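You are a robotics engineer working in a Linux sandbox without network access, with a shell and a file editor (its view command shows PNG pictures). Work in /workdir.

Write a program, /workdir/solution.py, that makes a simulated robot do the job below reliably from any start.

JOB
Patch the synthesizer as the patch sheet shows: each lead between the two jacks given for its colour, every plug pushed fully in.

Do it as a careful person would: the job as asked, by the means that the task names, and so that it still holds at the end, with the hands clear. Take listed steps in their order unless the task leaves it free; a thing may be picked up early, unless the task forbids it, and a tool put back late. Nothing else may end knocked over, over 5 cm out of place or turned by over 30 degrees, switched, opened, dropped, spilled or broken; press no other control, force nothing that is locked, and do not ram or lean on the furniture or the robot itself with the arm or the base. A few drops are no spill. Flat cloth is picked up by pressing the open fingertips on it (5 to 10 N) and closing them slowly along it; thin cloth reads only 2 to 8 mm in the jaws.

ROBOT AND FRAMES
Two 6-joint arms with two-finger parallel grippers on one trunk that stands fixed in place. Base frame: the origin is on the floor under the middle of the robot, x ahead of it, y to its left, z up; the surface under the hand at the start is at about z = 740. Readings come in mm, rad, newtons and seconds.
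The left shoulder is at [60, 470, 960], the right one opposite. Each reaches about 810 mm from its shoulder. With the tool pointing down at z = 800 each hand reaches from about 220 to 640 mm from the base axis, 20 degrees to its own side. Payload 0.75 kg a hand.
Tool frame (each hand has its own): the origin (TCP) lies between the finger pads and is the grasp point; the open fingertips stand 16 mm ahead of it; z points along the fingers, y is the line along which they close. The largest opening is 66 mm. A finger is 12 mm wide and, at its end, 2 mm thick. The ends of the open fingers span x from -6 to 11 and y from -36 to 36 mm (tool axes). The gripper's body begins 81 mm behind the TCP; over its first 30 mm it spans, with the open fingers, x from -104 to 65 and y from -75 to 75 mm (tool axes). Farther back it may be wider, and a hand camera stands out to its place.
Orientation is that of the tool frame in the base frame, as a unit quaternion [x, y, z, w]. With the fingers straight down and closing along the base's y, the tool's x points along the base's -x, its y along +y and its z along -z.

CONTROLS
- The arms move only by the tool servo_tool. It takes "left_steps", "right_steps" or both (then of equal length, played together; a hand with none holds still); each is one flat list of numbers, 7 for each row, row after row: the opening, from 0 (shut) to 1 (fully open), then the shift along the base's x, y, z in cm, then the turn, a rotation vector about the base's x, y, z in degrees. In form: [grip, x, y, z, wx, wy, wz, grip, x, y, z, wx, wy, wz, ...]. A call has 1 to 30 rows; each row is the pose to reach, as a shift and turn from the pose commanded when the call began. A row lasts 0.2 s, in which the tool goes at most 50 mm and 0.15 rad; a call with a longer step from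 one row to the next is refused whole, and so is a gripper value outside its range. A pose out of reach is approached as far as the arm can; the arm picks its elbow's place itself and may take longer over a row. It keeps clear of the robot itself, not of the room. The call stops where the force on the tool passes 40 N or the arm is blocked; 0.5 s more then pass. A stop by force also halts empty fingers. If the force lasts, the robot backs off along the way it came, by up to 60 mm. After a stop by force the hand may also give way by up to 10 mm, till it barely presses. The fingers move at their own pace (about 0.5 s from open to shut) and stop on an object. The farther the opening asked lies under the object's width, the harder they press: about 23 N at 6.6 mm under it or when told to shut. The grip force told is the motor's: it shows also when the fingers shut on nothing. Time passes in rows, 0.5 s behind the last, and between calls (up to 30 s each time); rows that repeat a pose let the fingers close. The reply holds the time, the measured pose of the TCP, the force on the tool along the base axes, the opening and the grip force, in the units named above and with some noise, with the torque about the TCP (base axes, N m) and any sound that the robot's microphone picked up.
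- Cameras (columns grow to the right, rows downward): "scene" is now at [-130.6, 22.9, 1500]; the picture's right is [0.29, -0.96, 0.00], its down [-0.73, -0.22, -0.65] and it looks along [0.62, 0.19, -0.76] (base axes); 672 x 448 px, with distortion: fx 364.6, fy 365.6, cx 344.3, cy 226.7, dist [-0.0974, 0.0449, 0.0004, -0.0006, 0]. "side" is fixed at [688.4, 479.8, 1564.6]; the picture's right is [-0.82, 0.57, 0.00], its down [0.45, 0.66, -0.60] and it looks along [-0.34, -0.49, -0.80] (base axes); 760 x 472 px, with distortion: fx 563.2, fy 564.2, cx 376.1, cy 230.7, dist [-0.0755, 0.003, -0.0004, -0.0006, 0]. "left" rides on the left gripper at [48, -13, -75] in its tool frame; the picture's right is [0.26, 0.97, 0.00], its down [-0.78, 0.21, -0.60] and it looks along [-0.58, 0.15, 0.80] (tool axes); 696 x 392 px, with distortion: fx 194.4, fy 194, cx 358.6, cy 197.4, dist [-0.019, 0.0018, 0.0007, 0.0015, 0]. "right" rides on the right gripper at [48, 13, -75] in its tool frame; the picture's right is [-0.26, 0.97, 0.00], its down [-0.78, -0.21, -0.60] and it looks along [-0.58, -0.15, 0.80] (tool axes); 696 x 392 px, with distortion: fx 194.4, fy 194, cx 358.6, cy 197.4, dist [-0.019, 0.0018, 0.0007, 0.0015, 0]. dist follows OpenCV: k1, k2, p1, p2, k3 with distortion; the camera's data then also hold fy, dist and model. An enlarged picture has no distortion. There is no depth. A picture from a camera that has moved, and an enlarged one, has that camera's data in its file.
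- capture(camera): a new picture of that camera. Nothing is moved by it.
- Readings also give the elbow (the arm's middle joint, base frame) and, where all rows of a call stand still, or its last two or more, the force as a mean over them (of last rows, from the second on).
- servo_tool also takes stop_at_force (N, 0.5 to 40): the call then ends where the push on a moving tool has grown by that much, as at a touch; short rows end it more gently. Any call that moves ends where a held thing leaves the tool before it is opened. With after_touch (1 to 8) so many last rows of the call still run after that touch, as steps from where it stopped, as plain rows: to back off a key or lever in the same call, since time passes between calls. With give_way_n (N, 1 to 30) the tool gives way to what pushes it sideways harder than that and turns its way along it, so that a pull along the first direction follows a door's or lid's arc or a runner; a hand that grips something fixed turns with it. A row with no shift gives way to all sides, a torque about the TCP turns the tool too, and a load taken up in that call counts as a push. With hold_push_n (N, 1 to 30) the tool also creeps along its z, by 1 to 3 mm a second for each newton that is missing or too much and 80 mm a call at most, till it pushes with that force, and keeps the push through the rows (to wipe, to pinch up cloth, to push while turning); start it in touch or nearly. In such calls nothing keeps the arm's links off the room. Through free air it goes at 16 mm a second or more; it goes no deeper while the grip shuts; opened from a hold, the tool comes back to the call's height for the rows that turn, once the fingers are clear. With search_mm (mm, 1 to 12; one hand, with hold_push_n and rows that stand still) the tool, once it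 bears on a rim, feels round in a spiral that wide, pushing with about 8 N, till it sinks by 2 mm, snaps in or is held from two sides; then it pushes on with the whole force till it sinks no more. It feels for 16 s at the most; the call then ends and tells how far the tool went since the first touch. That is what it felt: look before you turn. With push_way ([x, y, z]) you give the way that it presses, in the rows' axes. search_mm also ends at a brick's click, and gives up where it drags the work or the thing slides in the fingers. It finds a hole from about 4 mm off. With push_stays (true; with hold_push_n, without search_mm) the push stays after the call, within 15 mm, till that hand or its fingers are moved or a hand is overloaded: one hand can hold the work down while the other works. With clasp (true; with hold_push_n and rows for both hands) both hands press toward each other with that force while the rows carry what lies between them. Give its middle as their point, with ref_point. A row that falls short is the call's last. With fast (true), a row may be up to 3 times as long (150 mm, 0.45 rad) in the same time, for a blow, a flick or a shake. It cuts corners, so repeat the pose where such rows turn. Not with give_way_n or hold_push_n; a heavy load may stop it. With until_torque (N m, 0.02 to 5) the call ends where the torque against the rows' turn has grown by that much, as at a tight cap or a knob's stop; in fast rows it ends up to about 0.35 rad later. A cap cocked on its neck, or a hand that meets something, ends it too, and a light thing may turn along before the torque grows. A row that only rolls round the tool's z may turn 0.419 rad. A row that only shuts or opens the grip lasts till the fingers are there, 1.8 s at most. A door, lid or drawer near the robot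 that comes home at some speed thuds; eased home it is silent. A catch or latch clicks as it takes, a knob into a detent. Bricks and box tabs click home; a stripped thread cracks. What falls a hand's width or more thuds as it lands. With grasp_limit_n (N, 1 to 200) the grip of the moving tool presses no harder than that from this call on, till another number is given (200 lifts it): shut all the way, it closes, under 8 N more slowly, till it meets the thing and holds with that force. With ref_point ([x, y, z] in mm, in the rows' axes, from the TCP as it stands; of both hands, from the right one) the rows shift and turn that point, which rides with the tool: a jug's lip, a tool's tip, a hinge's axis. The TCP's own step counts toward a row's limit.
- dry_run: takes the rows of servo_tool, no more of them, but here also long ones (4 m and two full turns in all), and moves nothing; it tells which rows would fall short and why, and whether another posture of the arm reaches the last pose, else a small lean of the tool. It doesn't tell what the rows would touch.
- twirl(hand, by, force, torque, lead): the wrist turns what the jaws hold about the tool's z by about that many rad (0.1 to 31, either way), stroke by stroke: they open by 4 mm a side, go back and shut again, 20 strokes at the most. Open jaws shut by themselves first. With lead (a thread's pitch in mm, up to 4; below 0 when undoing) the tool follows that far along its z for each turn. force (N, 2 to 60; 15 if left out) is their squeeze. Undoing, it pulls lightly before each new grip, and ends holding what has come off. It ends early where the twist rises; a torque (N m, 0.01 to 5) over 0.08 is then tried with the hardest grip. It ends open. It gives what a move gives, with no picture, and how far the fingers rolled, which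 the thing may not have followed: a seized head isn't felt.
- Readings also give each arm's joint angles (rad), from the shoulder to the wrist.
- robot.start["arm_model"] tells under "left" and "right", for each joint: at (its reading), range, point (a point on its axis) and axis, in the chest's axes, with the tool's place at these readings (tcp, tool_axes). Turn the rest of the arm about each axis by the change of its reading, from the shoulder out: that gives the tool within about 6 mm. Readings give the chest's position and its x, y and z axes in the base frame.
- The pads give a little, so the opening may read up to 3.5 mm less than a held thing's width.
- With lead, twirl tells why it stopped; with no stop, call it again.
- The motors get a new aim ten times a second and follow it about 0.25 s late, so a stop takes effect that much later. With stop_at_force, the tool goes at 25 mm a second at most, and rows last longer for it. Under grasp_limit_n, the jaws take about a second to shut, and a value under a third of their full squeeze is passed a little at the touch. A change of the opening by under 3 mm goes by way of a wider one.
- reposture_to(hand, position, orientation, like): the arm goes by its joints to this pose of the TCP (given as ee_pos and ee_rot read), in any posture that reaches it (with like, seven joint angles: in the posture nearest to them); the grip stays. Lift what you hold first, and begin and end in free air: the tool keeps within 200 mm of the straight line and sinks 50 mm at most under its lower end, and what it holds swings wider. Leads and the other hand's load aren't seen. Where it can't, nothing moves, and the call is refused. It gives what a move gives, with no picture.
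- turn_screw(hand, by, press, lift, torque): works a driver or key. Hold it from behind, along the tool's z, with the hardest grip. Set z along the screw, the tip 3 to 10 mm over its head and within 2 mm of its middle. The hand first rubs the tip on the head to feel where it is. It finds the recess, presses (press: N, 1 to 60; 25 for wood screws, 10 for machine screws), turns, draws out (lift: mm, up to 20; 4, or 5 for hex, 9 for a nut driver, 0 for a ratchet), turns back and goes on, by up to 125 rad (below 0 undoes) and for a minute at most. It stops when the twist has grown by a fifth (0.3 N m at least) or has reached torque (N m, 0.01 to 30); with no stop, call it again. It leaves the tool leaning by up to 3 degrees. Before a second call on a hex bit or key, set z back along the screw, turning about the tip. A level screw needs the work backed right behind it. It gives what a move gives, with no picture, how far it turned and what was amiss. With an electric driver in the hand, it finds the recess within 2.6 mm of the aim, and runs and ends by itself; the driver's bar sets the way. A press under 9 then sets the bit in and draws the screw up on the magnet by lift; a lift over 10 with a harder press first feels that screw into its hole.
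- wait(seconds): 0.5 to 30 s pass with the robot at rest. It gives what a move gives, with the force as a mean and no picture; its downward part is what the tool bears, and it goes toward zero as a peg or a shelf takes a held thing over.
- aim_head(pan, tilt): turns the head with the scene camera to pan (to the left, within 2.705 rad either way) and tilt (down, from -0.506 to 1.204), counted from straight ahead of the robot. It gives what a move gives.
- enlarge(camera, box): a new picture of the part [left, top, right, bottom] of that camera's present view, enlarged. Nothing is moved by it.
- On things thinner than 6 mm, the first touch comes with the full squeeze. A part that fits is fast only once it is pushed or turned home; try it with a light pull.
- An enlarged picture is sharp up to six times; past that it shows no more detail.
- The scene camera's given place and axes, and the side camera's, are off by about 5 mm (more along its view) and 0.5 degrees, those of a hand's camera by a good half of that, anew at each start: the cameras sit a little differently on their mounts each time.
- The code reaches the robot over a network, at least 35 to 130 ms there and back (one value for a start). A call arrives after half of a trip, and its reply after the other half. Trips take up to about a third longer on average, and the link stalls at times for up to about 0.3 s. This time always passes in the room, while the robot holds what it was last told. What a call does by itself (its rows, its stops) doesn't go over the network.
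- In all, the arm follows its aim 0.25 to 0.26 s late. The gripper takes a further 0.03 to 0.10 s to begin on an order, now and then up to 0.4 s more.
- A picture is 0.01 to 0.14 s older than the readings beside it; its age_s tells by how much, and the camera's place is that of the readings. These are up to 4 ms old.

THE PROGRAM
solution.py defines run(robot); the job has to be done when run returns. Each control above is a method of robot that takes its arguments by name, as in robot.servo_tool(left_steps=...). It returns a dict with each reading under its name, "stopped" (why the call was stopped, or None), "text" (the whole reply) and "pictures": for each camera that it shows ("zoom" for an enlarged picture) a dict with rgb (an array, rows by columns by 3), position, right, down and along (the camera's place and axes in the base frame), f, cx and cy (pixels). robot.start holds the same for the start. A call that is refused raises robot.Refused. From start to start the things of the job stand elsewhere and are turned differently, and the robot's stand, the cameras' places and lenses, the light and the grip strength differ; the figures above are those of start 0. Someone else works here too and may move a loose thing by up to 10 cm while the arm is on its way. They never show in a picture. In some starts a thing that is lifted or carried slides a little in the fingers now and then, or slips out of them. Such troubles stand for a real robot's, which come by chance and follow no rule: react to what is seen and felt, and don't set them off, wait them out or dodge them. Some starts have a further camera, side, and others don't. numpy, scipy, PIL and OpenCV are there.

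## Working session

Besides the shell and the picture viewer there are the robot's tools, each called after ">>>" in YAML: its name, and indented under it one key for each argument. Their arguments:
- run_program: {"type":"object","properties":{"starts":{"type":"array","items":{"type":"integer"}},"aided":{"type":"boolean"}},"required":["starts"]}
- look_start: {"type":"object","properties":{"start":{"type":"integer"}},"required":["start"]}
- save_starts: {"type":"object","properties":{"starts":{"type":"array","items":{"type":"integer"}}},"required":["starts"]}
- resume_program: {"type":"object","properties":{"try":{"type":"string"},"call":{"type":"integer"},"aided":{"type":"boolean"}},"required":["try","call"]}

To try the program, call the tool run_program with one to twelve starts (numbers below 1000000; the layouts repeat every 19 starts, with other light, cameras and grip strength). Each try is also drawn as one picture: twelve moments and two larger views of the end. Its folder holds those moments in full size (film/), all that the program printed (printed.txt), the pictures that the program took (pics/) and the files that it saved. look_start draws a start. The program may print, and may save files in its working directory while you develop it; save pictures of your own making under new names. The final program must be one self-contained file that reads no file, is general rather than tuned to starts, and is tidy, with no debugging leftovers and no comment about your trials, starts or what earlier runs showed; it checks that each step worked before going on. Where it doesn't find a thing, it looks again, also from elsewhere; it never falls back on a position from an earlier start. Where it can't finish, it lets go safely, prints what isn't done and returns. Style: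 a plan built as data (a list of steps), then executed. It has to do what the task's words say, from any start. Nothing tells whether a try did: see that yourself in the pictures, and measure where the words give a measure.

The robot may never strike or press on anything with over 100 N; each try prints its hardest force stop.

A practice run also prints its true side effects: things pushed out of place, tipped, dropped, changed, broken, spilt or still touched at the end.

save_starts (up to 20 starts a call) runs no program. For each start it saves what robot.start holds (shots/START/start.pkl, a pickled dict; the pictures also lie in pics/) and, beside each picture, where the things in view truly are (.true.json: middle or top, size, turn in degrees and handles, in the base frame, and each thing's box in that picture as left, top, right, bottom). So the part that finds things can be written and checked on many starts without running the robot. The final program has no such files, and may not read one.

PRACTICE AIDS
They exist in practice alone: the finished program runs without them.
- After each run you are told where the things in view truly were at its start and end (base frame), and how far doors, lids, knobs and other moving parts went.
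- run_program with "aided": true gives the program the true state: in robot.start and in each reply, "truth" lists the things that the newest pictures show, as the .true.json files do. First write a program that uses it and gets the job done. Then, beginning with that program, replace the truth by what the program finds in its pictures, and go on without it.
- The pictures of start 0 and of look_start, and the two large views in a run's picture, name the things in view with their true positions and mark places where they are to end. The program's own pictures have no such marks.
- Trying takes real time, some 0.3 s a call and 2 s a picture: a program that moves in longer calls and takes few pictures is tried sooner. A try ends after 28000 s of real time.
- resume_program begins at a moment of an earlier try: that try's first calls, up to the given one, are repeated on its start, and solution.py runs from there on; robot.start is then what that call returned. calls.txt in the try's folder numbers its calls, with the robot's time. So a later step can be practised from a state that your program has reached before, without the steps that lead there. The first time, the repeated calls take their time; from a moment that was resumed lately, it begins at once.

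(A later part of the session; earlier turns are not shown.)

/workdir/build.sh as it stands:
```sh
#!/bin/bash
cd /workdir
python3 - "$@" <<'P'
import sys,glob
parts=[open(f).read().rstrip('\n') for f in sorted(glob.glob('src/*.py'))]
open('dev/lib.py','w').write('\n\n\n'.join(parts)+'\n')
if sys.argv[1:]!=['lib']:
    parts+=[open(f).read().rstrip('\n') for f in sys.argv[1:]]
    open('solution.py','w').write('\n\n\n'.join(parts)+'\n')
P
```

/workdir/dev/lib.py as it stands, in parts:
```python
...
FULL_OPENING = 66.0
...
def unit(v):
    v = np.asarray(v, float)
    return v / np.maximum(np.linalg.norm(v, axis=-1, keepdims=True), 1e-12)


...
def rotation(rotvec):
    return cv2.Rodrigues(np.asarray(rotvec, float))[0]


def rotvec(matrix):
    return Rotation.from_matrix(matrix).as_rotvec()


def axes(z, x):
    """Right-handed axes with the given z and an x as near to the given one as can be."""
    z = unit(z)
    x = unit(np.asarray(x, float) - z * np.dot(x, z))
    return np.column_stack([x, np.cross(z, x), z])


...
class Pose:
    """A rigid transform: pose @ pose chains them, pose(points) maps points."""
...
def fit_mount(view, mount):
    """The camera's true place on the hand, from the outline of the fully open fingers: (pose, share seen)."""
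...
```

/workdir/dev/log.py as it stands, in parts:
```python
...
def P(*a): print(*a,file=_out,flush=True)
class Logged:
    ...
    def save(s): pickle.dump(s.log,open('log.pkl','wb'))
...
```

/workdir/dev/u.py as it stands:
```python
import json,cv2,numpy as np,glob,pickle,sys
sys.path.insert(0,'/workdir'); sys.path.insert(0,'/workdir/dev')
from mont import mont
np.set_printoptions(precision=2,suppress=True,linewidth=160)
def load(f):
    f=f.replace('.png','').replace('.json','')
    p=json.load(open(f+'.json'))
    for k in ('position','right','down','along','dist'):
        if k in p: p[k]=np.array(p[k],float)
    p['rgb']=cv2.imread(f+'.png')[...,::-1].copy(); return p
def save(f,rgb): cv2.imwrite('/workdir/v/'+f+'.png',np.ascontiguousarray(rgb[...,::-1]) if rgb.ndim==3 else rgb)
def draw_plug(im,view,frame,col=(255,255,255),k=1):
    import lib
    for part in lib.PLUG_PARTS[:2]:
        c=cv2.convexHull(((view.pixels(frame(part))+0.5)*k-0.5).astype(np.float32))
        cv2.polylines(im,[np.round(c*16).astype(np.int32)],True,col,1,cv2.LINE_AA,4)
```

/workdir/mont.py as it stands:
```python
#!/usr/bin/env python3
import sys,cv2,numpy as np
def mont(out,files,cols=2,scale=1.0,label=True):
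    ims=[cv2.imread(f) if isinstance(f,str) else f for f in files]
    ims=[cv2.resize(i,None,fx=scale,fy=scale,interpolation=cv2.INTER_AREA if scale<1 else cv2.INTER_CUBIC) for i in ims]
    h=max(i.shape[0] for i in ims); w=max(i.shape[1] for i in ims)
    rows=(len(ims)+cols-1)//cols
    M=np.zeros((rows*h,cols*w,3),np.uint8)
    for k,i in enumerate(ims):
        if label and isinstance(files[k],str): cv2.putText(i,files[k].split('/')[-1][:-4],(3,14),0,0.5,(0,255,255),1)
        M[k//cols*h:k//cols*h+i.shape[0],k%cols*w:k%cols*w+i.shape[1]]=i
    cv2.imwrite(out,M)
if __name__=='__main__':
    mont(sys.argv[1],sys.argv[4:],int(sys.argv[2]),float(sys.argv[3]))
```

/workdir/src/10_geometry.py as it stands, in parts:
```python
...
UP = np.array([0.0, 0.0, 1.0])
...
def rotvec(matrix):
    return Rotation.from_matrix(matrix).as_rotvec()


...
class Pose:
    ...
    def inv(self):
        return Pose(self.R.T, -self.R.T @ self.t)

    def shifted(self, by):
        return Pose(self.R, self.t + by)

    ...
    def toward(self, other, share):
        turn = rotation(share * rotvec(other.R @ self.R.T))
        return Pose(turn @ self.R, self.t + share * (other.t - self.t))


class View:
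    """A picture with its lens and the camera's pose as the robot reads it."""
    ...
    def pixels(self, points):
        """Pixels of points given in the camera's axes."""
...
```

>>> run_program:
  starts: [0]
  aided: true

```text
start 0: the program ran to its end; ended at 62 s after 55 calls; force stops 0; side effects: none; picture: runs/007_start0/film.png
truly, at the start (base frame, mm): red patch lead middle [397.0, 198.0, 742.0]; red plug middle [401.0, 282.0, 745.0], turned -1.0 degrees; red plug middle [445.0, 281.0, 745.0], turned -1.0 degrees; blue patch lead middle [336.0, 240.0, 742.0]; blue plug middle [303.0, 328.0, 745.0], turned 7.0 degrees; blue plug middle [347.0, 333.0, 745.0], turned 7.0 degrees; yellow patch lead middle [279.0, 49.0, 742.0]; yellow plug middle [309.0, -40.0, 745.0], turned -175.0 degrees; yellow plug middle [265.0, -44.0, 745.0], turned -175.0 degrees; green patch lead middle [546.0, -183.0, 742.0]; green plug middle [482.0, -253.0, 745.0], turned 124.0 degrees; green plug middle [458.0, -216.0, 745.0], turned 124.0 degrees; purple patch lead middle [361.0, -114.0, 742.0]; purple plug middle [369.0, -208.0, 745.0], turned 172.0 degrees; purple plug middle [326.0, -201.0, 745.0], turned 172.0 degrees; lfo knob middle [542.0, 141.0, 799.0], turned to 135.0 degrees (shut 0.0, open 270.0)
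truly, at the end (base frame, mm): red patch lead middle [397.0, 198.0, 742.0]; red plug middle [401.0, 282.0, 745.0], turned -1.0 degrees; red plug middle [445.0, 281.0, 745.0], turned -1.0 degrees; blue patch lead middle [336.0, 240.0, 742.0]; blue plug middle [303.0, 328.0, 745.0], turned 7.0 degrees; blue plug middle [347.0, 333.0, 745.0], turned 7.0 degrees; yellow patch lead middle [279.0, 49.0, 742.0]; yellow plug middle [309.0, -40.0, 745.0], turned -175.0 degrees; yellow plug middle [265.0, -44.0, 745.0], turned -175.0 degrees; green patch lead middle [546.0, -183.0, 742.0]; green plug middle [482.0, -253.0, 745.0], turned 124.0 degrees; green plug middle [458.0, -216.0, 745.0], turned 124.0 degrees; purple patch lead middle [361.0, -114.0, 742.0]; purple plug middle [369.0, -208.0, 745.0], turned 172.0 degrees; purple plug middle [326.0, -201.0, 745.0], turned 172.0 degrees; synthesizer middle [501.0, 54.0, 767.0], turned -87.0 degrees
truly, parts that move: lfo knob turns from 0 (shut) to 270 (open) degrees: 135 at the start, 135 to 135 on the way, 135 at the end; oscillator knob turns from 0 (shut) to 270 (open) degrees: 135 at the start, 135 to 135 on the way, 135 at the end
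```

```bash
cd /workdir; R=$(ls -d runs/* | tail -1); cat $R/out.txt | tr -s ' ' | sed 's/\[ /[/g'
```

```text
3 5.7 step [0, 0, 0] err [-1.7 1.5 7. ] [-0.35 -0.4 -0.69] F [-0.2 -0.2 0.9] [976. 464. 0. 1845. -1580. 560. 2032.]
4 6.5 step [0, 0, 0] err [-1.8 1.5 6.7] [-0.26 -0.47 -0.65] F [-0.3 -0.2 1.7] [976. 464. 0. 1845. -1580. 560. 2032.]
5 7.3 step [0, 0, 0] err [-1.9 1.5 6.5] [-0.24 -0.31 -0.64] F [-0.3 0.1 0.8] [976. 464. 0. 1845. -1580. 560. 2032.]
6 8.1 step [0, 0, 0] err [-1.7 1.6 6.2] [-0.24 -0.31 -0.64] F [-0.4 -0.1 1.3] [976. 464. 0. 1845. -1580. 560. 2032.]
7 8.9 step [0, 0, 0] err [-1.7 1.6 6. ] [-0.28 -0.31 -0.8 ] F [0.1 1.1 1.5] [976. 464. 0. 1845. -1580. 560. 2032.]
8 9.9 step [0, 0, -20] err [-0.8 -0.3 8.1] [-0.41 -0.45 -0.86] F [0.1 0.1 1.4] [974. 510. 0. 1845. -1660. 560. 2122.]
9 10.7 step [0, 0, 0] err [-0.7 -0.2 7.9] [-0.27 -0.57 -0.9 ] F [-0.5 -0.4 2.2] [974. 510. 0. 1847. -1662. 560. 2122.]
10 11.5 step [0, 0, 0] err [-0.7 0. 7.6] [-0.35 -0.46 -0.96] F [-0.8 -0.8 1.2] [974. 510. 0. 1847. -1663. 560. 2122.]
11 12.3 step [0, 0, 0] err [-1. 0.3 7.6] [-0.35 -0.46 -0.96] F [0.3 -0.2 1.1] [974. 511. 0. 1847. -1663. 560. 2122.]
12 13.3 step [0, 3, 0] err [-0.6 -0.8 5.9] [-0.42 -0.55 -0.85] F [0.3 -0.9 0.9] [970. 511. 0. 1854. -1679. 560. 2140.]
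13 14.1 step [0, 0, 0] err [-0.7 -0.6 5.6] [-0.3 -0.46 -0.8 ] F [0.2 -0.3 0.6] [970. 511. 0. 1855. -1679. 560. 2140.]
14 14.9 step [0, 0, 0] err [-0.9 -0.4 5.3] [-0.3 -0.46 -0.8 ] F [-0.1 -0.7 1.1] [970. 511. 0. 1855. -1679. 560. 2140.]
15 15.7 step [0, 0, 0] err [-1. -0.2 5.1] [-0.2 -0.48 -0.75] F [0.2 -1.1 0.4] [970. 511. 0. 1855. -1679. 560. 2140.]
16 16.7 step [0, -1, 0] err [-1. 0.9 4.8] [-0.3 -0.46 -0.8 ] F [-0.1 -0.2 1.3] [970. 511. 0. 1855. -1679. 559. 2142.]
17 17.5 step [0, 0, 0] err [-0.8 1.3 4.6] [-0.28 -0.31 -0.8 ] F [-0.7 0.2 1.1] [970. 511. 0. 1857. -1679. 559. 2142.]
18 18.4 step [0, 0, 0] err [-0.8 1.4 4.4] [-0.23 -0.32 -0.9 ] F [-0.4 0.3 0.3] [970. 511. 0. 1857. -1679. 559. 2143.]
19 19.2 step [0, 0, 0] err [-0.9 1.5 4.2] [-0.18 -0.32 -0.74] F [0.5 0. 1.4] [970. 513. 0. 1857. -1679. 559. 2143.]
20 20.2 step [0, -1, 0] err [-1. 2.6 3. ] [-0.22 -0.21 -0.91] F [-1.6 1.7 1.1] [970. 515. 0. 1857. -1681. 559. 2143.]
21 21.0 step [0, 0, 0] err [-1. 2.6 2.9] [-0.12 -0.23 -0.85] F [-0.8 1.1 0.3] [970. 515. 0. 1857. -1681. 559. 2143.]
22 21.7 step [0, 0, 0] err [-1.1 2.5 2.8] [-0.12 -0.23 -0.85] F [-1. 0.9 0.4] [970. 515. 0. 1857. -1681. 559. 2143.]
23 22.5 step [0, 0, 0] err [-1.1 2.5 2.8] [-0.12 -0.23 -0.85] F [-0.3 2. 1.3] [970. 515. 0. 1857. -1681. 559. 2143.]
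24 23.5 step [0, -1, 0] err [-1.1 3.5 2.6] [-0.22 -0.16 -0.64] F [-1. 1.2 1.2] [970. 517. 0. 1857. -1679. 559. 2143.]
25 24.3 step [0, 0, 0] err [-1.2 3.4 2.5] [-0.16 -0.17 -0.74] F [-1. 1.7 0.8] [970. 517. 0. 1857. -1679. 559. 2143.]
26 25.1 step [0, 0, 0] err [-1.2 3.4 2.5] [-0.16 -0.17 -0.74] F [-0.1 1.6 1.2] [970. 517. 0. 1855. -1679. 559. 2143.]
27 25.9 step [0, 0, 0] err [-1.2 3.1 2.2] [-0.16 -0.17 -0.74] F [-0.3 0.9 1.1] [970. 517. 0. 1855. -1679. 559. 2143.]
28 26.9 step [2, 0, 0] err [-3.3 3.3 2. ] [0.1 -0.1 -0.74] F [-0.6 2. 0.5] [970. 517. 0. 1855. -1674. 559. 2136.]
29 27.7 step [0, 0, 0] err [-3.1 3.1 2.1] [-0.02 -0.24 -0.8 ] F [-1.4 2.6 -0.5] [970. 517. 0. 1855. -1674. 559. 2136.]
30 28.5 step [0, 0, 0] err [-3. 3. 2.2] [-0.02 -0.24 -0.8 ] F [-1.5 2.7 1.6] [970. 517. 0. 1854. -1674. 559. 2136.]
31 29.3 step [0, 0, 0] err [-2.9 2.8 2.2] [-0.02 -0.24 -0.8 ] F [-2.2 2.2 0.6] [970. 517. 0. 1854. -1674. 559. 2136.]
32 30.3 step [-1, 0, 0] err [-1.8 2.7 2.3] [-0.02 -0.24 -0.8 ] F [-0.7 1.1 1.1] [970. 518. 0. 1854. -1674. 559. 2136.]
33 31.1 step [0, 0, 0] err [-1.8 2.7 2.2] [-0.02 -0.24 -0.8 ] F [-0.7 1. 0.8] [970. 518. 0. 1854. -1674. 559. 2136.]
34 31.9 step [0, 0, 0] err [-1.8 2.7 2.2] [-0.02 -0.24 -0.8 ] F [-0.4 1.2 0.1] [970. 518. 0. 1852. -1674. 559. 2136.]
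35 32.7 step [0, 0, 0] err [-1.8 2.6 2.1] [-0.02 -0.24 -0.8 ] F [-0.9 1.1 0.3] [970. 518. 0. 1852. -1674. 559. 2136.]
36 33.8 step [0, 0, -3] err [-1.7 2.1 4. ] [-0.27 -0.21 -0.8 ] F [-0.5 1.9 2. ] [970. 522. 0. 1852. -1684. 559. 2150.]
37 34.6 step [0, 0, 0] err [-1.7 2.1 3.9] [-0.22 -0.21 -0.91] F [-0.4 -0.3 1.6] [970. 522. 0. 1852. -1686. 559. 2150.]
38 35.4 step [0, 0, 0] err [-1.7 2.2 3.8] [-0.22 -0.21 -0.91] F [-0.6 0.6 2. ] [970. 522. 0. 1852. -1686. 559. 2150.]
39 36.2 step [0, 0, 0] err [-1.7 2.2 3.6] [-0.17 -0.22 -0.75] F [-0.6 1.1 0.7] [970. 522. 0. 1854. -1686. 559. 2150.]
40 37.2 step [0, 0, 3] err [-2.2 2.9 -0.1] [0.12 -0. -0.75] F [-1.5 2.1 -0.1] [970. 522. 0. 1854. -1676. 559. 2140.]
41 38.0 step [0, 0, 0] err [-2.1 2.8 -0.1] [0.02 0.01 -0.8 ] F [-0.7 1.2 1. ] [970. 522. 0. 1852. -1676. 559. 2140.]
42 38.8 step [0, 0, 0] err [-2.1 2.8 -0.1] [0.02 0.01 -0.8 ] F [-0.7 1.4 0.8] [970. 524. 0. 1852. -1676. 559. 2140.]
43 39.6 step [0, 0, 0] err [-2. 2.7 0. ] [0.02 0.01 -0.8 ] F [-1.3 1. 0.7] [970. 524. 0. 1852. -1676. 559. 2140.]
44 40.6 step [0, 20, 0] err [-4.1 1. -12.1] [1.19 0.69 -0.87] F [1.8 -2.6 -2. ] [948. 515. 0. 1913. -1744. 548. 2197.]
45 41.4 step [0, 0, 0] err [-4.1 1.5 -11.6] [1.19 0.69 -0.87] F [1.7 -3.1 -1.6] [948. 513. 0. 1915. -1745. 546. 2199.]
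46 42.2 step [0, 0, 0] err [-3.8 1.7 -11.3] [1.2 0.79 -0.88] F [1.6 -2.5 -1.2] [948. 513. 0. 1915. -1745. 546. 2199.]
47 43.0 step [0, 0, 0] err [-3.8 1.8 -11.3] [1.2 0.79 -0.88] F [1.1 -2.2 -2.4] [948. 511. 0. 1915. -1745. 546. 2199.]
48 44.0 step [0, -20, 0] err [-2.6 4. 1.8] [-0.08 0.03 -0.85] F [-1.9 2.9 1.2] [969. 515. 0. 1859. -1676. 555. 2138.]
[-2.8 3.5 1.8]
[-2.7 3.2 2. ]
[-2.6 2.2 2.1]
52 55.9 step [0, 20, 0] err [-3.8 2.2 -13.5] [1.26 0.78 -0.98] F [1.2 -4. -1.9] [946. 517. 0. 1916. -1754. 546. 2208.]
53 56.6 step [0, 0, 0] err [-3.8 2.3 -13.4] [1.26 0.78 -0.98] F [1. -2.3 -1.1] [946. 517. 0. 1916. -1754. 546. 2208.]
54 61.2 step [0, -20, 0] err [-1.6 4.4 1.5] [-0.08 0.03 -0.85] F [-0.7 2.7 0.1] [967. 517. 0. 1857. -1676. 553. 2138.]
55 62.0 step [0, 0, 0] err [-1.8 4. 1.5] [-0.08 0.03 -0.85] F [-0.8 2.3 0.4] [969. 517. 0. 1857. -1676. 555. 2138.]
```

```bash
cd /workdir/src; cat > 45_arm.py <<'E'
# ---------------------------------------------------------------- arm kinematics

class Chain:
    """The six moving joints of an arm."""

    def __init__(self, start, name):
        model = {key: np.array(value, float) for key, value in start["arm_model"][name].items()}
        chest = Pose(np.transpose(start["chest axes"]), start["chest position"])
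        self.moving = np.flatnonzero(np.abs(model["axis"]).sum(1) > 0.5)
        self.rest, self.range = model["at"][self.moving], model["range"][self.moving]
        self.points = chest(model["point"][self.moving])
        self.axes = unit(model["axis"][self.moving]) @ chest.R.T
        self.tool = chest @ Pose(axes(model["tool_axes"][2], model["tool_axes"][0]), model["tcp"])

    def forward(self, joints):
        """The tool's pose, and a point on each joint's axis with that axis."""
        R, t = np.eye(3), np.zeros(3)
        points, turned = np.empty((6, 3)), np.empty((6, 3))
        for i, angle in enumerate(joints - self.rest):
            points[i], turned[i] = R @ self.points[i] + t, R @ self.axes[i]
            R = R @ rotation(self.axes[i] * angle)
            t = points[i] - R @ self.points[i]
        return Pose(R, t) @ self.tool, points, turned

    def pose(self, joints):
        return self.forward(joints)[0]

    def solve(self, target, near):
        """The joint angles near the given ones that reach a pose, or None."""
        joints = np.array(near, float)
        for _ in range(40):
            pose, points, turned = self.forward(joints)
            miss = np.r_[target.t - pose.t, 200 * cv2.Rodrigues(target.R @ pose.R.T)[0].ravel()]
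            if np.abs(miss).max() < 0.02:
                return joints
            J = np.hstack([np.cross(turned, pose.t - points), 200 * turned]).T
            step = np.linalg.solve(J.T @ J + (2 + 0.02 * miss @ miss) * np.eye(6), J.T @ miss)
            joints += step / max(1.0, np.abs(step).max() / 0.5)
        return None

    def room(self, joints):
        """How far the joints are from their nearest limit."""
        return np.minimum(joints - self.range[:, 0], self.range[:, 1] - joints).min()
E
cd ..; ./build.sh lib; cd dev; python3 - <<'E'
from u import *
from lib import *
s=pickle.load(open('/workdir/shots/0/start.pkl','rb')); c=Chain(s,'left')
L=pickle.load(open('/workdir/runs/007_start0/log.pkl','rb'))
cmd=c.tool
for n,name,k,r in L:
    if 'left_steps' not in k: continue
    row=np.array(k['left_steps'][-7:]); cmd=Pose(rotation(np.radians(row[4:]))@cmd.R,cmd.t+row[1:4]*10)
    T=Pose(Rotation.from_quat(r['left_ee_rot']).as_matrix(),r['left_ee_pos']); q=np.array(r['left_joint angles'])[c.moving]
    F=c.pose(q); qi=c.solve(T,q); qc=c.solve(cmd,q)
    if np.abs(row[1:]).sum()>0: print(n,'fk',F.t-T.t,np.degrees(rotvec(F.R@T.R.T)),'q',np.round(qi*1000),'lead',np.round((qc-qi)*1000,1))
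E
```

```text
2 fk [-0.56 -0.9  -0.48] [ 0.02 -0.02 -0.16] q [  974.   460.  1843. -1561.   561.  2024.] lead [  2.6  27.5 -16.9  -3.5  10.1   2.4]
8 fk [ 0.07  0.21 -0.06] [ 0.01  0.01 -0.01] q [  974.   510.  1844. -1659.   560.  2122.] lead [  2.5  22.3 -12.6  15.4  11.9  -1. ]
12 fk [ 0.33  0.48 -0.03] [0.11 0.03 0.03] q [  971.   511.  1854. -1682.   560.  2144.] lead [  1.9  15.6 -11.2  26.2   9.7 -13.2]
16 fk [ 0.44 -0.09  0.64] [-0.07  0.04  0.01] q [  971.   512.  1856. -1682.   561.  2145.] lead [  3.2  16.7 -17.   30.   10.  -17.4]
20 fk [-0.08 -0.07 -0.22] [ 0.13 -0.06  0.06] q [  969.   514.  1858. -1683.   556.  2145.] lead [  6.8  16.9 -22.5  35.3  15.5 -21.4]
24 fk [-0.15  0.32 -1.04] [ 0.17  0.01 -0.13] q [  970.   516.  1856. -1676.   560.  2142.] lead [  6.6  16.9 -23.7  31.7  12.7 -21.9]
28 fk [ 0.25  0.32 -0.13] [-0.04 -0.03 -0.05] q [  971.   517.  1854. -1669.   560.  2132.] lead [  1.8  18.  -26.8  25.6   9.3 -15.2]
32 fk [-0.12  0.73 -0.63] [0.08 0.1  0.01] q [  971.   518.  1852. -1675.   560.  2137.] lead [  4.1  15.6 -22.9  31.3  10.8 -18.6]
36 fk [ 0.26  0.43 -0.07] [ 0.02 -0.02  0.06] q [  971.   522.  1852. -1684.   558.  2150.] lead [  4.3  18.9 -21.9  28.6  13.1 -17.5]
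40 fk [ 0.12  0.72 -0.23] [ 0.   -0.02  0.01] q [  971.   523.  1852. -1672.   559.  2136.] lead [  3.9  11.3 -22.3  28.2  11.6 -17.6]
44 fk [ 0.22  0.46 -0.12] [ 0.11 -0.01 -0.02] q [  949.   515.  1913. -1744.   548.  2199.] lead [ -2.  -18.4 -10.2  20.1   7.6  -9.7]
48 fk [-0.05  0.22 -0.41] [ 0.13  0.01 -0.05] q [  969.   515.  1859. -1676.   555.  2140.] lead [  5.8  19.3 -29.2  32.5  15.8 -21.4]
52 fk [-0.    0.05 -0.25] [-0.03 -0.03  0.07] q [  946.   516.  1916. -1753.   545.  2205.] lead [  1.1 -19.5 -13.6  28.8  10.9 -15.9]
54 fk [-0.24 -0.07 -0.69] [ 0.09  0.08 -0.02] q [  967.   516.  1858. -1679.   553.  2141.] lead [  8.4  18.  -28.2  35.   17.5 -22.2]
```

```bash
cd /workdir/src; python3 - <<'E'
s=open('45_arm.py').read()
s=s.replace('''    def solve(self, target, near):''','''    def miss(self, joints, target):
        """What the tool lacks to a target, a radian counted as 200 mm, and how each joint changes that."""
        pose, points, turned = self.forward(joints)
        miss = np.r_[target.t - pose.t, 200 * rotvec(target.R @ pose.R.T)]
        return miss, np.hstack([np.cross(turned, pose.t - points), 200 * turned]).T

    def solve(self, target, near):''')
s=s.replace('''            pose, points, turned = self.forward(joints)
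            miss = np.r_[target.t - pose.t, 200 * cv2.Rodrigues(target.R @ pose.R.T)[0].ravel()]
''','''            miss, J = self.miss(joints, target)
''').replace('''            J = np.hstack([np.cross(turned, pose.t - points), 200 * turned]).T
            step''','''            step''')
s+='''

class Friction:
    """How far each joint's command has to lead it: a bias, and a band more in the way it goes. Learnt while moving."""

    def __init__(self):
        self.terms = np.column_stack([np.zeros(6), [0.004, 0.016, 0.008, 0.003, 0.003, 0.003]])
        self.doubt = np.array([np.diag([0.01, 0.5 * band]) ** 2 for band in self.terms[:, 1]])

    def lead(self, ways):
        return self.terms[:, 0] + self.terms[:, 1] * ways

    def learn(self, leads, ways, sliding, travel):
        for i in range(6):
            self.doubt[i] += np.diag([0.01 * travel + 0.0003, 0.2 * self.terms[i, 1] * travel + 0.0001]) ** 2
            if sliding[i]:
                row = np.array([1.0, ways[i]])
                gain = self.doubt[i] @ row / (row @ self.doubt[i] @ row + 0.001 ** 2)
                self.terms[i] += gain * (leads[i] - row @ self.terms[i])
                self.doubt[i] -= np.outer(gain, row @ self.doubt[i])
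        self.terms[:, 1] = np.clip(self.terms[:, 1], 0.0005, 0.06)
'''
open('45_arm.py','w').write(s)
s=open('10_geometry.py').read()
s=s.replace("    return Rotation.from_matrix(matrix).as_rotvec()","    return cv2.Rodrigues(matrix)[0].ravel()")
open('10_geometry.py','w').write(s)
E
cat > 50_hand.py <<'E'
# ---------------------------------------------------------------- the hands

def enlarged(robot, camera, size, middle, zoom):
    """A new picture round a pixel of a camera's view."""
    extent = np.round(size / zoom)
    corner = np.clip(np.round(np.ravel(middle) - extent / 2), 0, size - extent)
    reply = robot.enlarge(camera=camera, box=[int(n) for n in (*corner, *(corner + extent))])
    return View(reply["pictures"]["zoom"])


def rows_through(targets, pace, turn=0.12):
    """Poses along straight lines through the targets, without the first, at most pace mm and turn rad apart."""
    poses = []
    for a, b in zip(targets, targets[1:]):
        count = int(max(np.linalg.norm(b.t - a.t) / pace, np.linalg.norm(rotvec(b.R @ a.R.T)) / turn)) + 1
        poses += [a.toward(b, (i + 1) / count) for i in range(count)]
    return poses


class Hand:
    """One arm with its gripper and camera. Its poses are those that the motors read."""

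    def __init__(self, robot, name):
        self.robot, self.name = robot, name
        self.side = 1 if name == "left" else -1
        self.chain, self.friction = Chain(robot.start, name), Friction()
        self.take(robot.start)
        self.command, self.ways = self.pose, np.zeros(6)
        self.lens = View(robot.start["pictures"][name])
        self.read_mount = self.pose.inv() @ self.lens.pose
        self.mount, self.mount_seen = fit_mount(self.lens, self.read_mount)
        self.grip = FULL_OPENING

    def take(self, reply):
        """Takes in a reply's readings; the finer reading of the tool's place sharpens the joint angles."""
        self.reply = reply
        coarse = self.reading("joint angles")[self.chain.moving]
        read = Pose(Rotation.from_quat(self.reading("ee_rot")).as_matrix(), self.reading("ee_pos"))
        miss, J = self.chain.miss(coarse, read)
        self.joints = coarse + np.linalg.solve(J.T @ J + 100 ** 2 * np.eye(6), J.T @ miss)
        self.pose = self.chain.pose(self.joints)
        self.opening = float(self.reading("grip_width"))

    def reading(self, what):
        return np.array(self.reply[f"{self.name}_{what}"], float)

    def send(self, commands, **options):
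        """Commands poses, one to a row. Returns why the arm stopped, or None."""
        commands = rows_through([self.command, *commands], 48, 0.145)
        calls = -(-len(commands) // 30)
        for part in np.array_split(np.arange(len(commands)), calls):
            rows = [[self.grip / FULL_OPENING, *(commands[i].t - self.command.t) / 10,
                     *np.degrees(rotvec(commands[i].R @ self.command.R.T))] for i in part]
            self.take(self.robot.servo_tool(**{f"{self.name}_steps": np.ravel(rows).tolist()}, **options))
            self.command = self.pose if self.reply["stopped"] else commands[part[-1]]
            if self.reply["stopped"]:
                return self.reply["stopped"]
        return None

    def follow(self, path, grip=None, free=True, **options):
        """Goes through joint angles, leading each joint by its friction. Returns why it stopped, or None."""
        self.grip = self.grip if grip is None else grip
        start, ways, run = self.joints, np.zeros(6), np.zeros(6)
        aims = []
        for before, joints in zip([start, *path], path):
            step = joints - before
            run = np.where(step * run > 0, run + step, step)
            ways = np.clip(ways + step / 0.0004, -1, 1)
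            aims.append(joints + self.friction.lead(ways))
        aims += [aims[-1], aims[-1], path[-1] + self.friction.lead(0.3 * ways)]
        stopped = self.send([self.chain.pose(aim) for aim in aims], **options)
        self.debug = (start, path[-1], aims[-2], self.joints, self.friction.terms.copy()) #DEV
        if free and not stopped:
            sliding = (np.abs(ways) == 1) & ((run + self.joints - path[-1]) * ways > 0.0008) | (np.abs(run) > 0.002)
            self.friction.learn(aims[-2] - self.joints, ways, sliding, min(1.0, np.abs(self.joints - start).max()))
        return stopped

    def line(self, targets, pace, start=None):
        """Joint angles along straight lines through the targets, or None if the arm can't follow them."""
        path = [self.joints if start is None else start]
        for pose in rows_through([self.chain.pose(path[0]), *targets], pace):
            joints = self.chain.solve(pose, path[-1])
            if joints is None or self.chain.room(joints) < 0:
                return None
            path.append(joints)
        return path[1:]

    def move(self, *targets, grip=None, pace=30.0, **options):
        path = self.line(targets, pace)
        return "out of reach" if path is None else self.follow(path, grip, **options)

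    def set_grip(self, grip, rows=3):
        self.grip = grip
        return self.send([self.command] * rows)

    def look(self, point, zoom):
        """An enlarged picture round a point given in the tool's axes."""
        return enlarged(self.robot, self.name, self.lens.size, self.lens.pixels(self.mount.inv()(point)), zoom)
E
cd ../dev; cat > e4.py <<'E'
def run(robot):
    robot=Logged(robot); D=[]; rng=np.random.default_rng(1)
    H=[Hand(robot,'left'),Hand(robot,'right')]
    def park(h): h.move(Pose(axes(-UP,[-1,0,0]),[300,420*h.side,1000]))
    park(H[1])
    for h in H:
        for T0 in (Pose(axes([0.82,0,-0.57],-UP),[480,50*h.side,870]),Pose(axes([0,0.57*h.side,-0.82],UP),[330,150*h.side,830])):
            P(h.name,h.move(T0,grip=0),h.pose.t-T0.t); D.append(h.debug)
            E=[]
            for d in [np.array([0,0,-20])]+[np.array([0,0,-20])+rng.normal(size=3)*s for s in (4,4,2,2,1,1,1,1,.5,.5,.5)]:
                T=T0.shifted(d); h.move(T,pace=5); D.append(h.debug); E.append(h.pose.t-T.t)
            P(np.array(E).T); P(h.friction.terms.T*1000)
        park(h)
    pickle.dump(D,open('D.pkl','wb')); robot.save()
E
cd ..; ./build.sh dev/log.py dev/e4.py
```

```text
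(no output)
```

>>> run_program:
  starts: [0,1,2]
  aided: true

```text
start 0: the program ran to its end; ended at 102 s after 55 calls; force stops 0; side effects: none; picture: runs/008_start0/film.png
truly, at the start (base frame, mm): red patch lead middle [397.0, 198.0, 742.0]; red plug middle [401.0, 282.0, 745.0], turned -1.0 degrees; red plug middle [445.0, 281.0, 745.0], turned -1.0 degrees; blue patch lead middle [336.0, 240.0, 742.0]; blue plug middle [303.0, 328.0, 745.0], turned 7.0 degrees; blue plug middle [347.0, 333.0, 745.0], turned 7.0 degrees; yellow patch lead middle [279.0, 49.0, 742.0]; yellow plug middle [309.0, -40.0, 745.0], turned -175.0 degrees; yellow plug middle [265.0, -44.0, 745.0], turned -175.0 degrees; green patch lead middle [546.0, -183.0, 742.0]; green plug middle [482.0, -253.0, 745.0], turned 124.0 degrees; green plug middle [458.0, -216.0, 745.0], turned 124.0 degrees; purple patch lead middle [361.0, -114.0, 742.0]; purple plug middle [369.0, -208.0, 745.0], turned 172.0 degrees; purple plug middle [326.0, -201.0, 745.0], turned 172.0 degrees; lfo knob middle [542.0, 141.0, 799.0], turned to 135.0 degrees (shut 0.0, open 270.0)
truly, at the end (base frame, mm): red patch lead middle [397.0, 198.0, 742.0]; red plug middle [401.0, 282.0, 745.0], turned -1.0 degrees; red plug middle [445.0, 281.0, 745.0], turned -1.0 degrees; blue patch lead middle [336.0, 240.0, 742.0]; blue plug middle [303.0, 328.0, 745.0], turned 7.0 degrees; blue plug middle [347.0, 333.0, 745.0], turned 7.0 degrees; yellow patch lead middle [279.0, 49.0, 742.0]; yellow plug middle [309.0, -40.0, 745.0], turned -175.0 degrees; yellow plug middle [265.0, -44.0, 745.0], turned -175.0 degrees; green patch lead middle [546.0, -183.0, 742.0]; green plug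 middle [482.0, -253.0, 745.0], turned 124.0 degrees; green plug middle [458.0, -216.0, 745.0], turned 124.0 degrees; purple patch lead middle [361.0, -114.0, 742.0]; purple plug middle [369.0, -208.0, 745.0], turned 172.0 degrees; purple plug middle [326.0, -201.0, 745.0], turned 172.0 degrees; white knob middle [330.0, 438.0, 748.0], turned -90.0 degrees
truly, parts that move: lfo knob turns from 0 (shut) to 270 (open) degrees: 135 at the start, 135 to 135 on the way, 135 at the end; envelope knob turns from 0 (shut) to 270 (open) degrees: 135 at the start, 135 to 135 on the way, 135 at the end; filter knob turns from 0 (shut) to 270 (open) degrees: 135 at the start, 135 to 135 on the way, 135 at the end; brown mailer left inner wall turns from 90 (shut) to 0 (open) degrees: 0 at the start, 0 to 0 on the way, 0 at the end

start 1: the program ran to its end; ended at 101 s after 55 calls; force stops 0; side effects: none; picture: runs/008_start1/film.png
truly, at the start (base frame, mm): red patch lead middle [357.0, 65.0, 742.0]; red plug middle [389.0, 153.0, 745.0], turned -34.0 degrees; red plug middle [426.0, 129.0, 745.0], turned -34.0 degrees; blue patch lead middle [317.0, 26.0, 744.0]; blue plug middle [272.0, 109.0, 745.0], turned 15.0 degrees; blue plug middle [315.0, 120.0, 746.0], turned 14.0 degrees; yellow patch lead middle [385.0, -110.0, 742.0]; yellow plug middle [435.0, -190.0, 745.0], turned -161.0 degrees; yellow plug middle [394.0, -204.0, 745.0], turned -161.0 degrees; green patch lead middle [586.0, -274.0, 742.0]; green plug middle [498.0, -308.0, 745.0], turned 98.0 degrees; green plug middle [492.0, -264.0, 745.0], turned 98.0 degrees; purple patch lead middle [267.0, -155.0, 742.0]; purple plug middle [310.0, -239.0, 745.0], turned -166.0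 degrees; purple plug middle [268.0, -249.0, 745.0], turned -166.0 degrees; brown mailer left inner wall middle [380.0, -388.0, 741.0], turned to 0.0 degrees (shut 90.0, open 0.0)
truly, at the end (base frame, mm): red patch lead middle [357.0, 65.0, 742.0]; red plug middle [389.0, 153.0, 745.0], turned -34.0 degrees; red plug middle [426.0, 129.0, 745.0], turned -34.0 degrees; blue patch lead middle [317.0, 26.0, 744.0]; blue plug middle [272.0, 109.0, 745.0], turned 15.0 degrees; blue plug middle [315.0, 120.0, 746.0], turned 14.0 degrees; yellow patch lead middle [385.0, -110.0, 742.0]; yellow plug middle [435.0, -190.0, 745.0], turned -161.0 degrees; yellow plug middle [394.0, -204.0, 745.0], turned -161.0 degrees; green patch lead middle [586.0, -274.0, 742.0]; green plug middle [498.0, -308.0, 745.0], turned 98.0 degrees; green plug middle [492.0, -264.0, 745.0], turned 98.0 degrees; purple patch lead middle [267.0, -155.0, 742.0]; purple plug middle [310.0, -239.0, 745.0], turned -166.0 degrees; purple plug middle [268.0, -249.0, 745.0], turned -166.0 degrees; brown mailer left front ear middle [306.0, -448.0, 741.0], turned to -0.0 degrees (shut 90.0, open 0.0)
truly, parts that move: brown mailer left inner wall turns from 90 (shut) to 0 (open) degrees: 0 at the start, 0 to 0 on the way, 0 at the end; brown mailer left front ear turns from 90 (shut) to 0 (open) degrees: -0 at the start, -0 to -0 on the way, -0 at the end; lfo knob turns from 0 (shut) to 270 (open) degrees: 135 at the start, 135 to 135 on the way, 135 at the end

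start 2: the program ran to its end; ended at 100 s after 55 calls; force stops 0; side effects: none; picture: runs/008_start2/film.png
truly, at the start (base frame, mm): red patch lead middle [354.0, 95.0, 742.0]; red plug middle [318.0, 182.0, 745.0], turned 9.0 degrees; red plug middle [361.0, 189.0, 745.0], turned 9.0 degrees; blue patch lead middle [235.0, 62.0, 742.0]; blue plug middle [212.0, 157.0, 745.0], turned 4.0 degrees; blue plug middle [253.0, 152.0, 745.0], turned 3.0 degrees; yellow patch lead middle [349.0, -68.0, 742.0]; yellow plug middle [356.0, -162.0, 745.0], turned 171.0 degrees; yellow plug middle [312.0, -155.0, 745.0], turned 171.0 degrees; green patch lead middle [480.0, -249.0, 742.0]; green plug middle [388.0, -228.0, 745.0], turned 64.0 degrees; green plug middle [408.0, -189.0, 745.0], turned 64.0 degrees; purple patch lead middle [290.0, 23.0, 742.0]; purple plug middle [290.0, -70.0, 745.0], turned 170.0 degrees; purple plug middle [254.0, -63.0, 745.0], turned 170.0 degrees; clock knob middle [516.0, 182.0, 799.0], turned to 135.0 degrees (shut 0.0, open 270.0)
truly, at the end (base frame, mm): red patch lead middle [354.0, 95.0, 742.0]; red plug middle [318.0, 182.0, 745.0], turned 9.0 degrees; red plug middle [361.0, 189.0, 745.0], turned 9.0 degrees; blue patch lead middle [235.0, 62.0, 742.0]; blue plug middle [212.0, 157.0, 745.0], turned 4.0 degrees; blue plug middle [253.0, 152.0, 745.0], turned 3.0 degrees; yellow patch lead middle [349.0, -68.0, 742.0]; yellow plug middle [356.0, -162.0, 745.0], turned 171.0 degrees; yellow plug middle [312.0, -155.0, 745.0], turned 171.0 degrees; green patch lead middle [480.0, -249.0, 742.0]; green plug middle [388.0, -228.0, 745.0], turned 64.0 degrees; green plug middle [408.0, -189.0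, 745.0], turned 64.0 degrees; purple patch lead middle [290.0, 23.0, 742.0]; purple plug middle [290.0, -70.0, 745.0], turned 170.0 degrees; purple plug middle [254.0, -63.0, 745.0], turned 170.0 degrees; white knob middle [330.0, 438.0, 748.0], turned -90.0 degrees
truly, parts that move: clock knob turns from 0 (shut) to 270 (open) degrees: 135 at the start, 135 to 135 on the way, 135 at the end; oscillator knob turns from 0 (shut) to 270 (open) degrees: 135 at the start, 135 to 135 on the way, 135 at the end; filter knob turns from 0 (shut) to 270 (open) degrees: 135 at the start, 135 to 135 on the way, 135 at the end; brown mailer left inner wall turns from 90 (shut) to 0 (open) degrees: 0 at the start, 0 to 0 on the way, 0 at the end
```

```bash
cd /workdir; for R in $(ls -d runs/* | tail -3); do cat $R/out.txt | tr -s ' ' | sed 's/\[ /[/g'; done
```

```text
left None [-2.9 0.47 -4.39]
[[0.8 -0.47 1.73 -0.16 -0.18 -0.53 0.59 -0.23 -0.97 0.5 -0.63 -0.66]
 [0.56 2.93 1.37 -0.1 -0.4 0.89 -1.08 0.24 1.05 -0.48 -1.15 -0.1 ]
 [-1.32 -5.72 -0.51 -3.13 0.33 0.76 1.74 -1.4 -2.71 -0.06 -0.85 -0.59]]
[[0.35 -6.54 -22.26 19.64 11.31 -9.88]
 [3.29 19.55 5.07 3.28 1.41 2.58]]
left None [-4.27 -2.56 3.68]
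[[0.88 0.63 -1.01 0.54 -0.03 1.77 -0.32 -0.82 0.46 0.98 0.31 -0.48]
 [0.73 -0.3 -0.15 -0.82 -0.74 -0.79 0.41 1.16 0.95 -0.32 -0.28 0.79]
 [0.08 0.66 -1.05 -1.13 -0.71 1.71 -0.53 -0.89 0.39 0.95 2.01 0.1 ]]
[[8.66 -5.09 -6.17 -19.24 -10.47 12.81]
 [3.34 20.62 4.43 1. 1.24 1.62]]
right None [-13.31 5.11 -11.6 ]
[[-0.49 -0.24 -1.78 -4.04 1. 1.19 -0. 0.13 -0.74 -0.46 -0.61 0.73]
 [1.8 0.53 0.93 -6.49 1.47 -0.3 -0.1 -0.95 -1.67 -1.22 0.05 0.58]
 [0.82 -0.77 -2.57 -13.27 0.07 -1.34 -1.62 0.48 -3.05 -1.8 0.56 1.64]]
[[1. -5.47 -28.4 19.98 13.08 -13.9 ]
 [2.58 22.3 6.23 1.12 2.59 0.69]]
right None [-3.12 2.67 6.67]
[[0.18 0.04 -0.33 -1. 0.33 0.73 -0.14 -0.29 0.71 2.19 0.41 -1.33]
 [0.82 -0.35 -0.02 -1.72 0.69 0.78 0.07 1.37 -0.32 1.64 0.59 -1.41]
 [-1.4 -0.55 -1.28 -1.77 0.31 1.74 0.24 -1.26 -0.92 0.6 -0.37 0.72]]
[[9.35 -4.59 -6.36 -17.44 -8.06 12.21]
 [2.63 23.32 5.38 1.42 1.58 2.11]]
left None [-2.24 3.3 -3.56]
[[-1.55 0.19 0.08 0.07 0.19 -1.82 0.36 0.58 0.37 2. -0.43 -0.59]
 [-0.95 4.43 1.49 1.92 -0.26 0.07 -0.27 -0.75 -1.03 -1.72 0.52 0.48]
 [-1.38 -5.61 -1.06 -0.83 1.47 -1.97 0.29 0.91 -2.01 3.23 -0.59 -1.66]]
[[1.83 -0.03 -31.57 17.8 13.99 -13.26]
 [2.21 23.11 5.88 1.56 0.91 1.54]]
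left None [-3.26 -4.46 4.13]
[[-0.04 -0.48 0.52 -0.41 0.45 -0.06 0.49 0.17 -0.93 -1.01 -0.05 0.39]
 [0.76 0.64 0.2 0.04 -0.39 0.3 0.54 -0.18 1.89 -0.18 0.63 -1.26]
 [-0.38 -1.45 -0.07 -0.41 -0.02 -0.91 -0.82 -0.4 -0.11 0.57 0.52 -0.07]]
[[7.73 -3.77 -7.02 -18.42 -12.56 16.13]
 [1.95 21.84 4.69 0.8 0.86 3.05]]
right None [-3.5 -1.17 -10.89]
[[0.82 -0.66 -0.91 -3.09 -0.04 0.08 -0.3 -1.32 -0.53 -0.27 0.57 -0.17]
 [0.45 1.2 -1.18 -2.91 -0.39 -1.8 -0.17 0.09 -0.52 0.56 0.24 0.26]
 [-0.21 -0.58 -6.14 -14.77 -4.04 -2.62 -1.08 1.52 -0.59 0.82 1.41 0.49]]
[[-2.91 -12.42 -16.31 18.48 -2.65 -14.88]
 [2.61 17.54 6.27 0.5 2.84 2.39]]
right None [-0.21 2.61 3.67]
[[-1.14 0.17 0.74 -0.66 -0.31 0.23 0.05 0.85 0.33 0.4 -0.52 -0.63]
 [0.09 0.1 -0.34 0.78 0.32 -0.53 0.22 -0.87 0.54 0.32 -0.09 0.05]
 [0.79 -1.63 0.28 -0.85 0.28 -0.55 0.86 0.45 0.04 0.29 -0.47 2.57]]
[[6.48 -0.89 -14.04 -12.61 2.74 9.82]
 [2.78 21.41 6.1 0.87 2.44 1.58]]
left None [-1.54 2.76 -6.96]
[[-1.29 -0.14 -0.28 0.29 0.56 -0.88 -0.49 -0.08 0.61 -0.85 -0.2 -0.04]
 [-0.39 3.04 0.42 -1.68 0.4 -0.97 0.52 -0.48 1.53 0.68 0.55 0.19]
 [-0.58 -5.79 -1.3 -0.53 -1.24 0.75 -0.32 0.39 -1.59 -0.28 0.1 0.16]]
[[-0.24 -9.16 -20.21 17.73 8.08 -13.27]
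 [2.38 19.89 8.62 2.93 4.28 1.87]]
left None [-2.8 -3.78 3.62]
[[0.2 0.47 -0.06 0.3 0.07 -0.2 -0.38 -0.15 0.28 0.23 -0.78 -0.48]
 [0.49 0.74 -0.11 -0.04 0.31 -0.12 0.07 -0.17 0.37 0.41 0.83 -0.75]
 [-0.89 0.08 -0.04 -0.94 0.71 -0.31 0.58 -0.5 0.4 0.67 -0.67 0.76]]
[[7.17 -7.63 -6.13 -17.4 -5.89 11.95]
 [1.4 20.44 7.33 1.77 1.9 2.67]]
right None [-6.71 4.29 -9.6 ]
[[-0.36 -0.53 -0.4 -3.39 0.24 -0.14 0.71 -1.46 -0.68 -0.4 -0.26 0.86]
 [0.36 0.06 -0.07 -4.97 -0.04 -0.35 -0.38 -0.84 1.1 -1.1 0.86 -0.03]
 [0.82 0.5 -1.99 -14.02 -3.48 -2.45 -0.78 -1.14 0.06 -1.04 2.72 1.14]]
[[0.08 -5.98 -26.81 22.48 13.43 -18.07]
 [2.55 18.34 6.29 0.86 2.64 2.25]]
right None [-2.4 4.43 5.4 ]
[[-0.56 -0.4 -0.68 -0.52 0.13 -0.37 0.25 0.13 -0.52 -0.52 0.34 -0.13]
 [-0.34 -0.44 -0.62 0.87 -0.49 0.36 0.52 0.2 -0.61 0.48 -0.3 -1.22]
 [-0.27 -2.15 0.14 -0.47 -0.2 1.05 0.34 0.44 0.25 -0.59 -1.37 0.63]]
[[6.98 -6.72 -4.95 -19.28 -10.86 11.58]
 [2.11 20.95 5.97 1.29 0.8 1.08]]
```

```bash
cd /workdir/dev; python3 -c "import matplotlib; print(matplotlib.__version__)"; python3 - <<'E'
from u import *
from lib import *
np.set_printoptions(precision=1,linewidth=200,formatter={'float':lambda x:'%5.1f'%x})
D=pickle.load(open('/workdir/runs/008_start0/D.pkl','rb'))
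for start,goal,aim,end,terms in D[:26]:
    print('want',np.clip(1000*(goal-start),-99,99),'got',np.clip(1000*(end-start),-99,99),'lead',1000*(aim-end))
for i in range(8):
    s=pickle.load(open(f'/workdir/shots/{i}/start.pkl','rb')); print(s['left_ee_rot'],s['right_ee_rot'],s['left_force'],s['right_force'])
E
```

```text
want [ 99.0  99.0  92.7 -99.0 -99.0  99.0] got [ 99.0  99.0  99.0 -99.0 -99.0  99.0] lead [  2.0  17.3 -24.9   5.9  11.9   3.7]
want [ -2.0  40.3 -13.5 -28.0  -1.4  55.3] got [ -5.7  39.0  -5.1 -39.9 -14.0  71.1] lead [ -2.2  18.7 -33.2  17.8   9.7 -12.0]
want [ -2.2  -7.1   3.2   7.1   7.2 -13.7] got [ -4.1  -0.7  10.4   3.9   6.5  -8.5] lead [ -0.4 -21.2 -18.1  22.5  15.9 -17.7]
want [ 13.1 -17.6  13.5  -1.2   6.6  10.8] got [  9.7 -15.4  12.2  -3.9   7.6  14.1] lead [  6.0 -23.4 -16.7  16.8  14.8 -10.4]
want [ -1.2  11.6 -22.2   9.5  -1.9 -17.3] got [ -2.1  16.5 -22.5  10.4  -6.7 -21.2] lead [ -0.2  13.1 -30.2  21.8  14.4 -13.8]
want [ -0.9  -0.6 -10.1   3.9   5.3  -4.5] got [ -0.6  -1.1 -11.7   7.9   5.0  -6.0] lead [ -0.8 -22.6 -28.7  18.1  16.4 -13.9]
want [  2.3   2.3   4.4  -7.3   0.9   8.5] got [  2.8  -0.2   4.4   1.1   5.8   1.2] lead [  4.6  17.7 -16.9   6.2  11.3  -0.7]
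want [ -3.0   3.6  -2.9  -7.6  -6.3   3.9] got [ -1.2   5.0  -7.4 -14.7  -1.2   7.5] lead [ -2.5  15.0 -25.1  17.5   6.5  -7.9]
want [  1.0  -3.4   7.1   7.4  -3.2  -1.7] got [  1.5  -0.5   7.1   6.1  -1.8   0.5] lead [  3.9 -25.6 -16.0  21.8   7.6 -16.6]
want [ -3.1  -7.8   6.0  -0.5  -3.7  -1.8] got [ -3.5  -7.2  12.9  -1.8  -8.1  -4.9] lead [ -1.2 -24.7 -22.9  14.9  12.9 -11.3]
want [  4.7   5.4 -14.5   4.3   8.2   2.3] got [  4.1   6.8 -16.8   3.7   6.9   9.4] lead [  4.8  13.8 -26.8  22.0  15.5 -12.1]
want [ -2.5  -2.7   4.1  -0.9  -1.3  -7.4] got [ -1.1  -0.5   1.7   1.7  -2.8 -12.0] lead [ -2.8 -26.8 -15.9  11.6  12.0 -10.0]
want [ -2.9   1.9  -4.5  -0.6   1.2   0.3] got [ -0.2   4.5  -4.9  -5.1   7.0   7.4] lead [ -4.6  11.5 -27.1  18.8   9.4 -15.3]
want [-10.4  -4.7 -99.0  99.0  99.0 -99.0] got [-17.2  -7.7 -99.0  99.0  99.0 -99.0] lead [ 10.4  16.0 -12.8 -24.1  -7.5   5.0]
want [  6.8  39.0  20.5 -40.3 -60.3  30.0] got [  4.8  38.2  21.8 -41.9 -61.7  23.0] lead [ 12.4  16.8  -4.5 -22.2  -8.6  16.8]
want [-14.1   2.8 -15.5  -6.6   8.8  -9.8] got [-13.5   4.6 -20.3 -10.0  13.3 -13.7] lead [  4.4  14.7  -8.5 -19.4 -11.1  11.3]
want [ 25.7   9.2  -9.5  16.7   5.5  24.6] got [ 26.4  12.4 -11.2  20.2   7.5  28.5] lead [ 10.9  12.4  -8.6 -17.7 -11.2  12.4]
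want [ -8.6  -6.7  16.6  -7.6 -15.0  -7.1] got [ -7.8  -2.5  12.4  -9.6 -16.2  -8.3] lead [  3.5 -29.6   1.0 -19.7  -9.9   9.9]
want [ -0.8  -8.5   8.1   2.0   1.5   1.1] got [ -0.7  -7.8   7.7   3.9  -2.2   1.3] lead [  3.8 -30.2  -0.2 -18.5  -5.9  14.3]
want [ -2.5  -4.8   9.8  -3.1  -1.9  -0.5] got [ -4.0  -9.4   9.2  -5.6  -6.2  -3.2] lead [  5.4 -25.2   0.1 -18.6  -6.3  11.9]
want [ -0.2   1.7   3.3   1.5   4.2   1.2] got [ -1.4   1.1   5.7   4.5   2.1   2.7] lead [  7.5  15.1  -2.7 -20.1  -5.9  13.4]
want [  3.8   0.2   1.4  -1.7  -0.7   1.6] got [  4.2  -0.3   7.3  -2.2  -2.6   2.2] lead [ 11.0   3.9  -6.9 -19.9  -6.6  13.7]
want [ -1.4   5.4 -21.0   0.1  11.5  -4.4] got [ -2.7   4.0 -18.9  -1.7  12.0  -6.9] lead [  5.8  16.3 -12.4 -17.4  -7.1  12.5]
want [  2.4   0.8   3.4   2.3  -4.8   4.7] got [  1.3   0.9  -0.7   1.0  -2.1   5.9] lead [ 12.6  15.5   0.7 -17.1 -10.6  13.5]
want [  0.2  -1.4   8.0   0.8  -5.4  -1.1] got [  0.5  -5.5   7.7  -0.4  -3.4  -1.6] lead [  9.8 -23.5  -1.6 -16.5 -11.0  11.4]
want [  0.7   2.8   1.9   1.7  -2.0   1.4] got [  0.2   4.4   0.5   2.9   4.0   1.1] lead [ 12.5  14.5  -0.4 -18.9 -15.8  14.6]
[0.001, 1.0, 0.004, -0.003] [-0.001, 1.0, -0.003, -0.004] [-0.5, -0.7, 0.5] [0.6, 0.0, -0.1]
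[0.0, 1.0, 0.005, -0.004] [-0.001, 1.0, -0.001, -0.004] [-0.6, -1.3, -0.2] [-0.2, 0.4, 0.0]
[0.0, 1.0, 0.004, -0.004] [-0.001, 1.0, -0.005, -0.004] [0.4, 0.7, -0.2] [-0.7, -0.4, 0.1]
[0.001, 1.0, 0.006, -0.004] [0.0, 1.0, -0.003, -0.004] [-0.2, -0.4, -0.2] [-0.1, 0.4, 0.4]
[0.001, 1.0, 0.005, -0.004] [-0.001, 1.0, -0.001, -0.005] [-0.3, -0.2, -1.2] [0.2, 0.7, 0.5]
[0.0, 1.0, 0.005, -0.004] [-0.001, 1.0, -0.004, -0.003] [0.3, 0.9, 0.2] [-0.4, -0.1, 0.6]
[0.0, 1.0, 0.006, -0.005] [-0.001, 1.0, -0.003, -0.004] [-0.2, -0.1, 0.9] [0.5, -0.1, -0.8]
[0.0, 1.0, 0.003, -0.003] [0.0, 1.0, -0.006, -0.004] [0.3, -0.8, 0.4] [0.1, 0.3, 0.0]Traceback (most recent call last):
  File "<string>", line 1, in <module>
    import matplotlib; print(matplotlib.__version__)
    ^^^^^^^^^^^^^^^^^
ModuleNotFoundError: No module named 'matplotlib'
```

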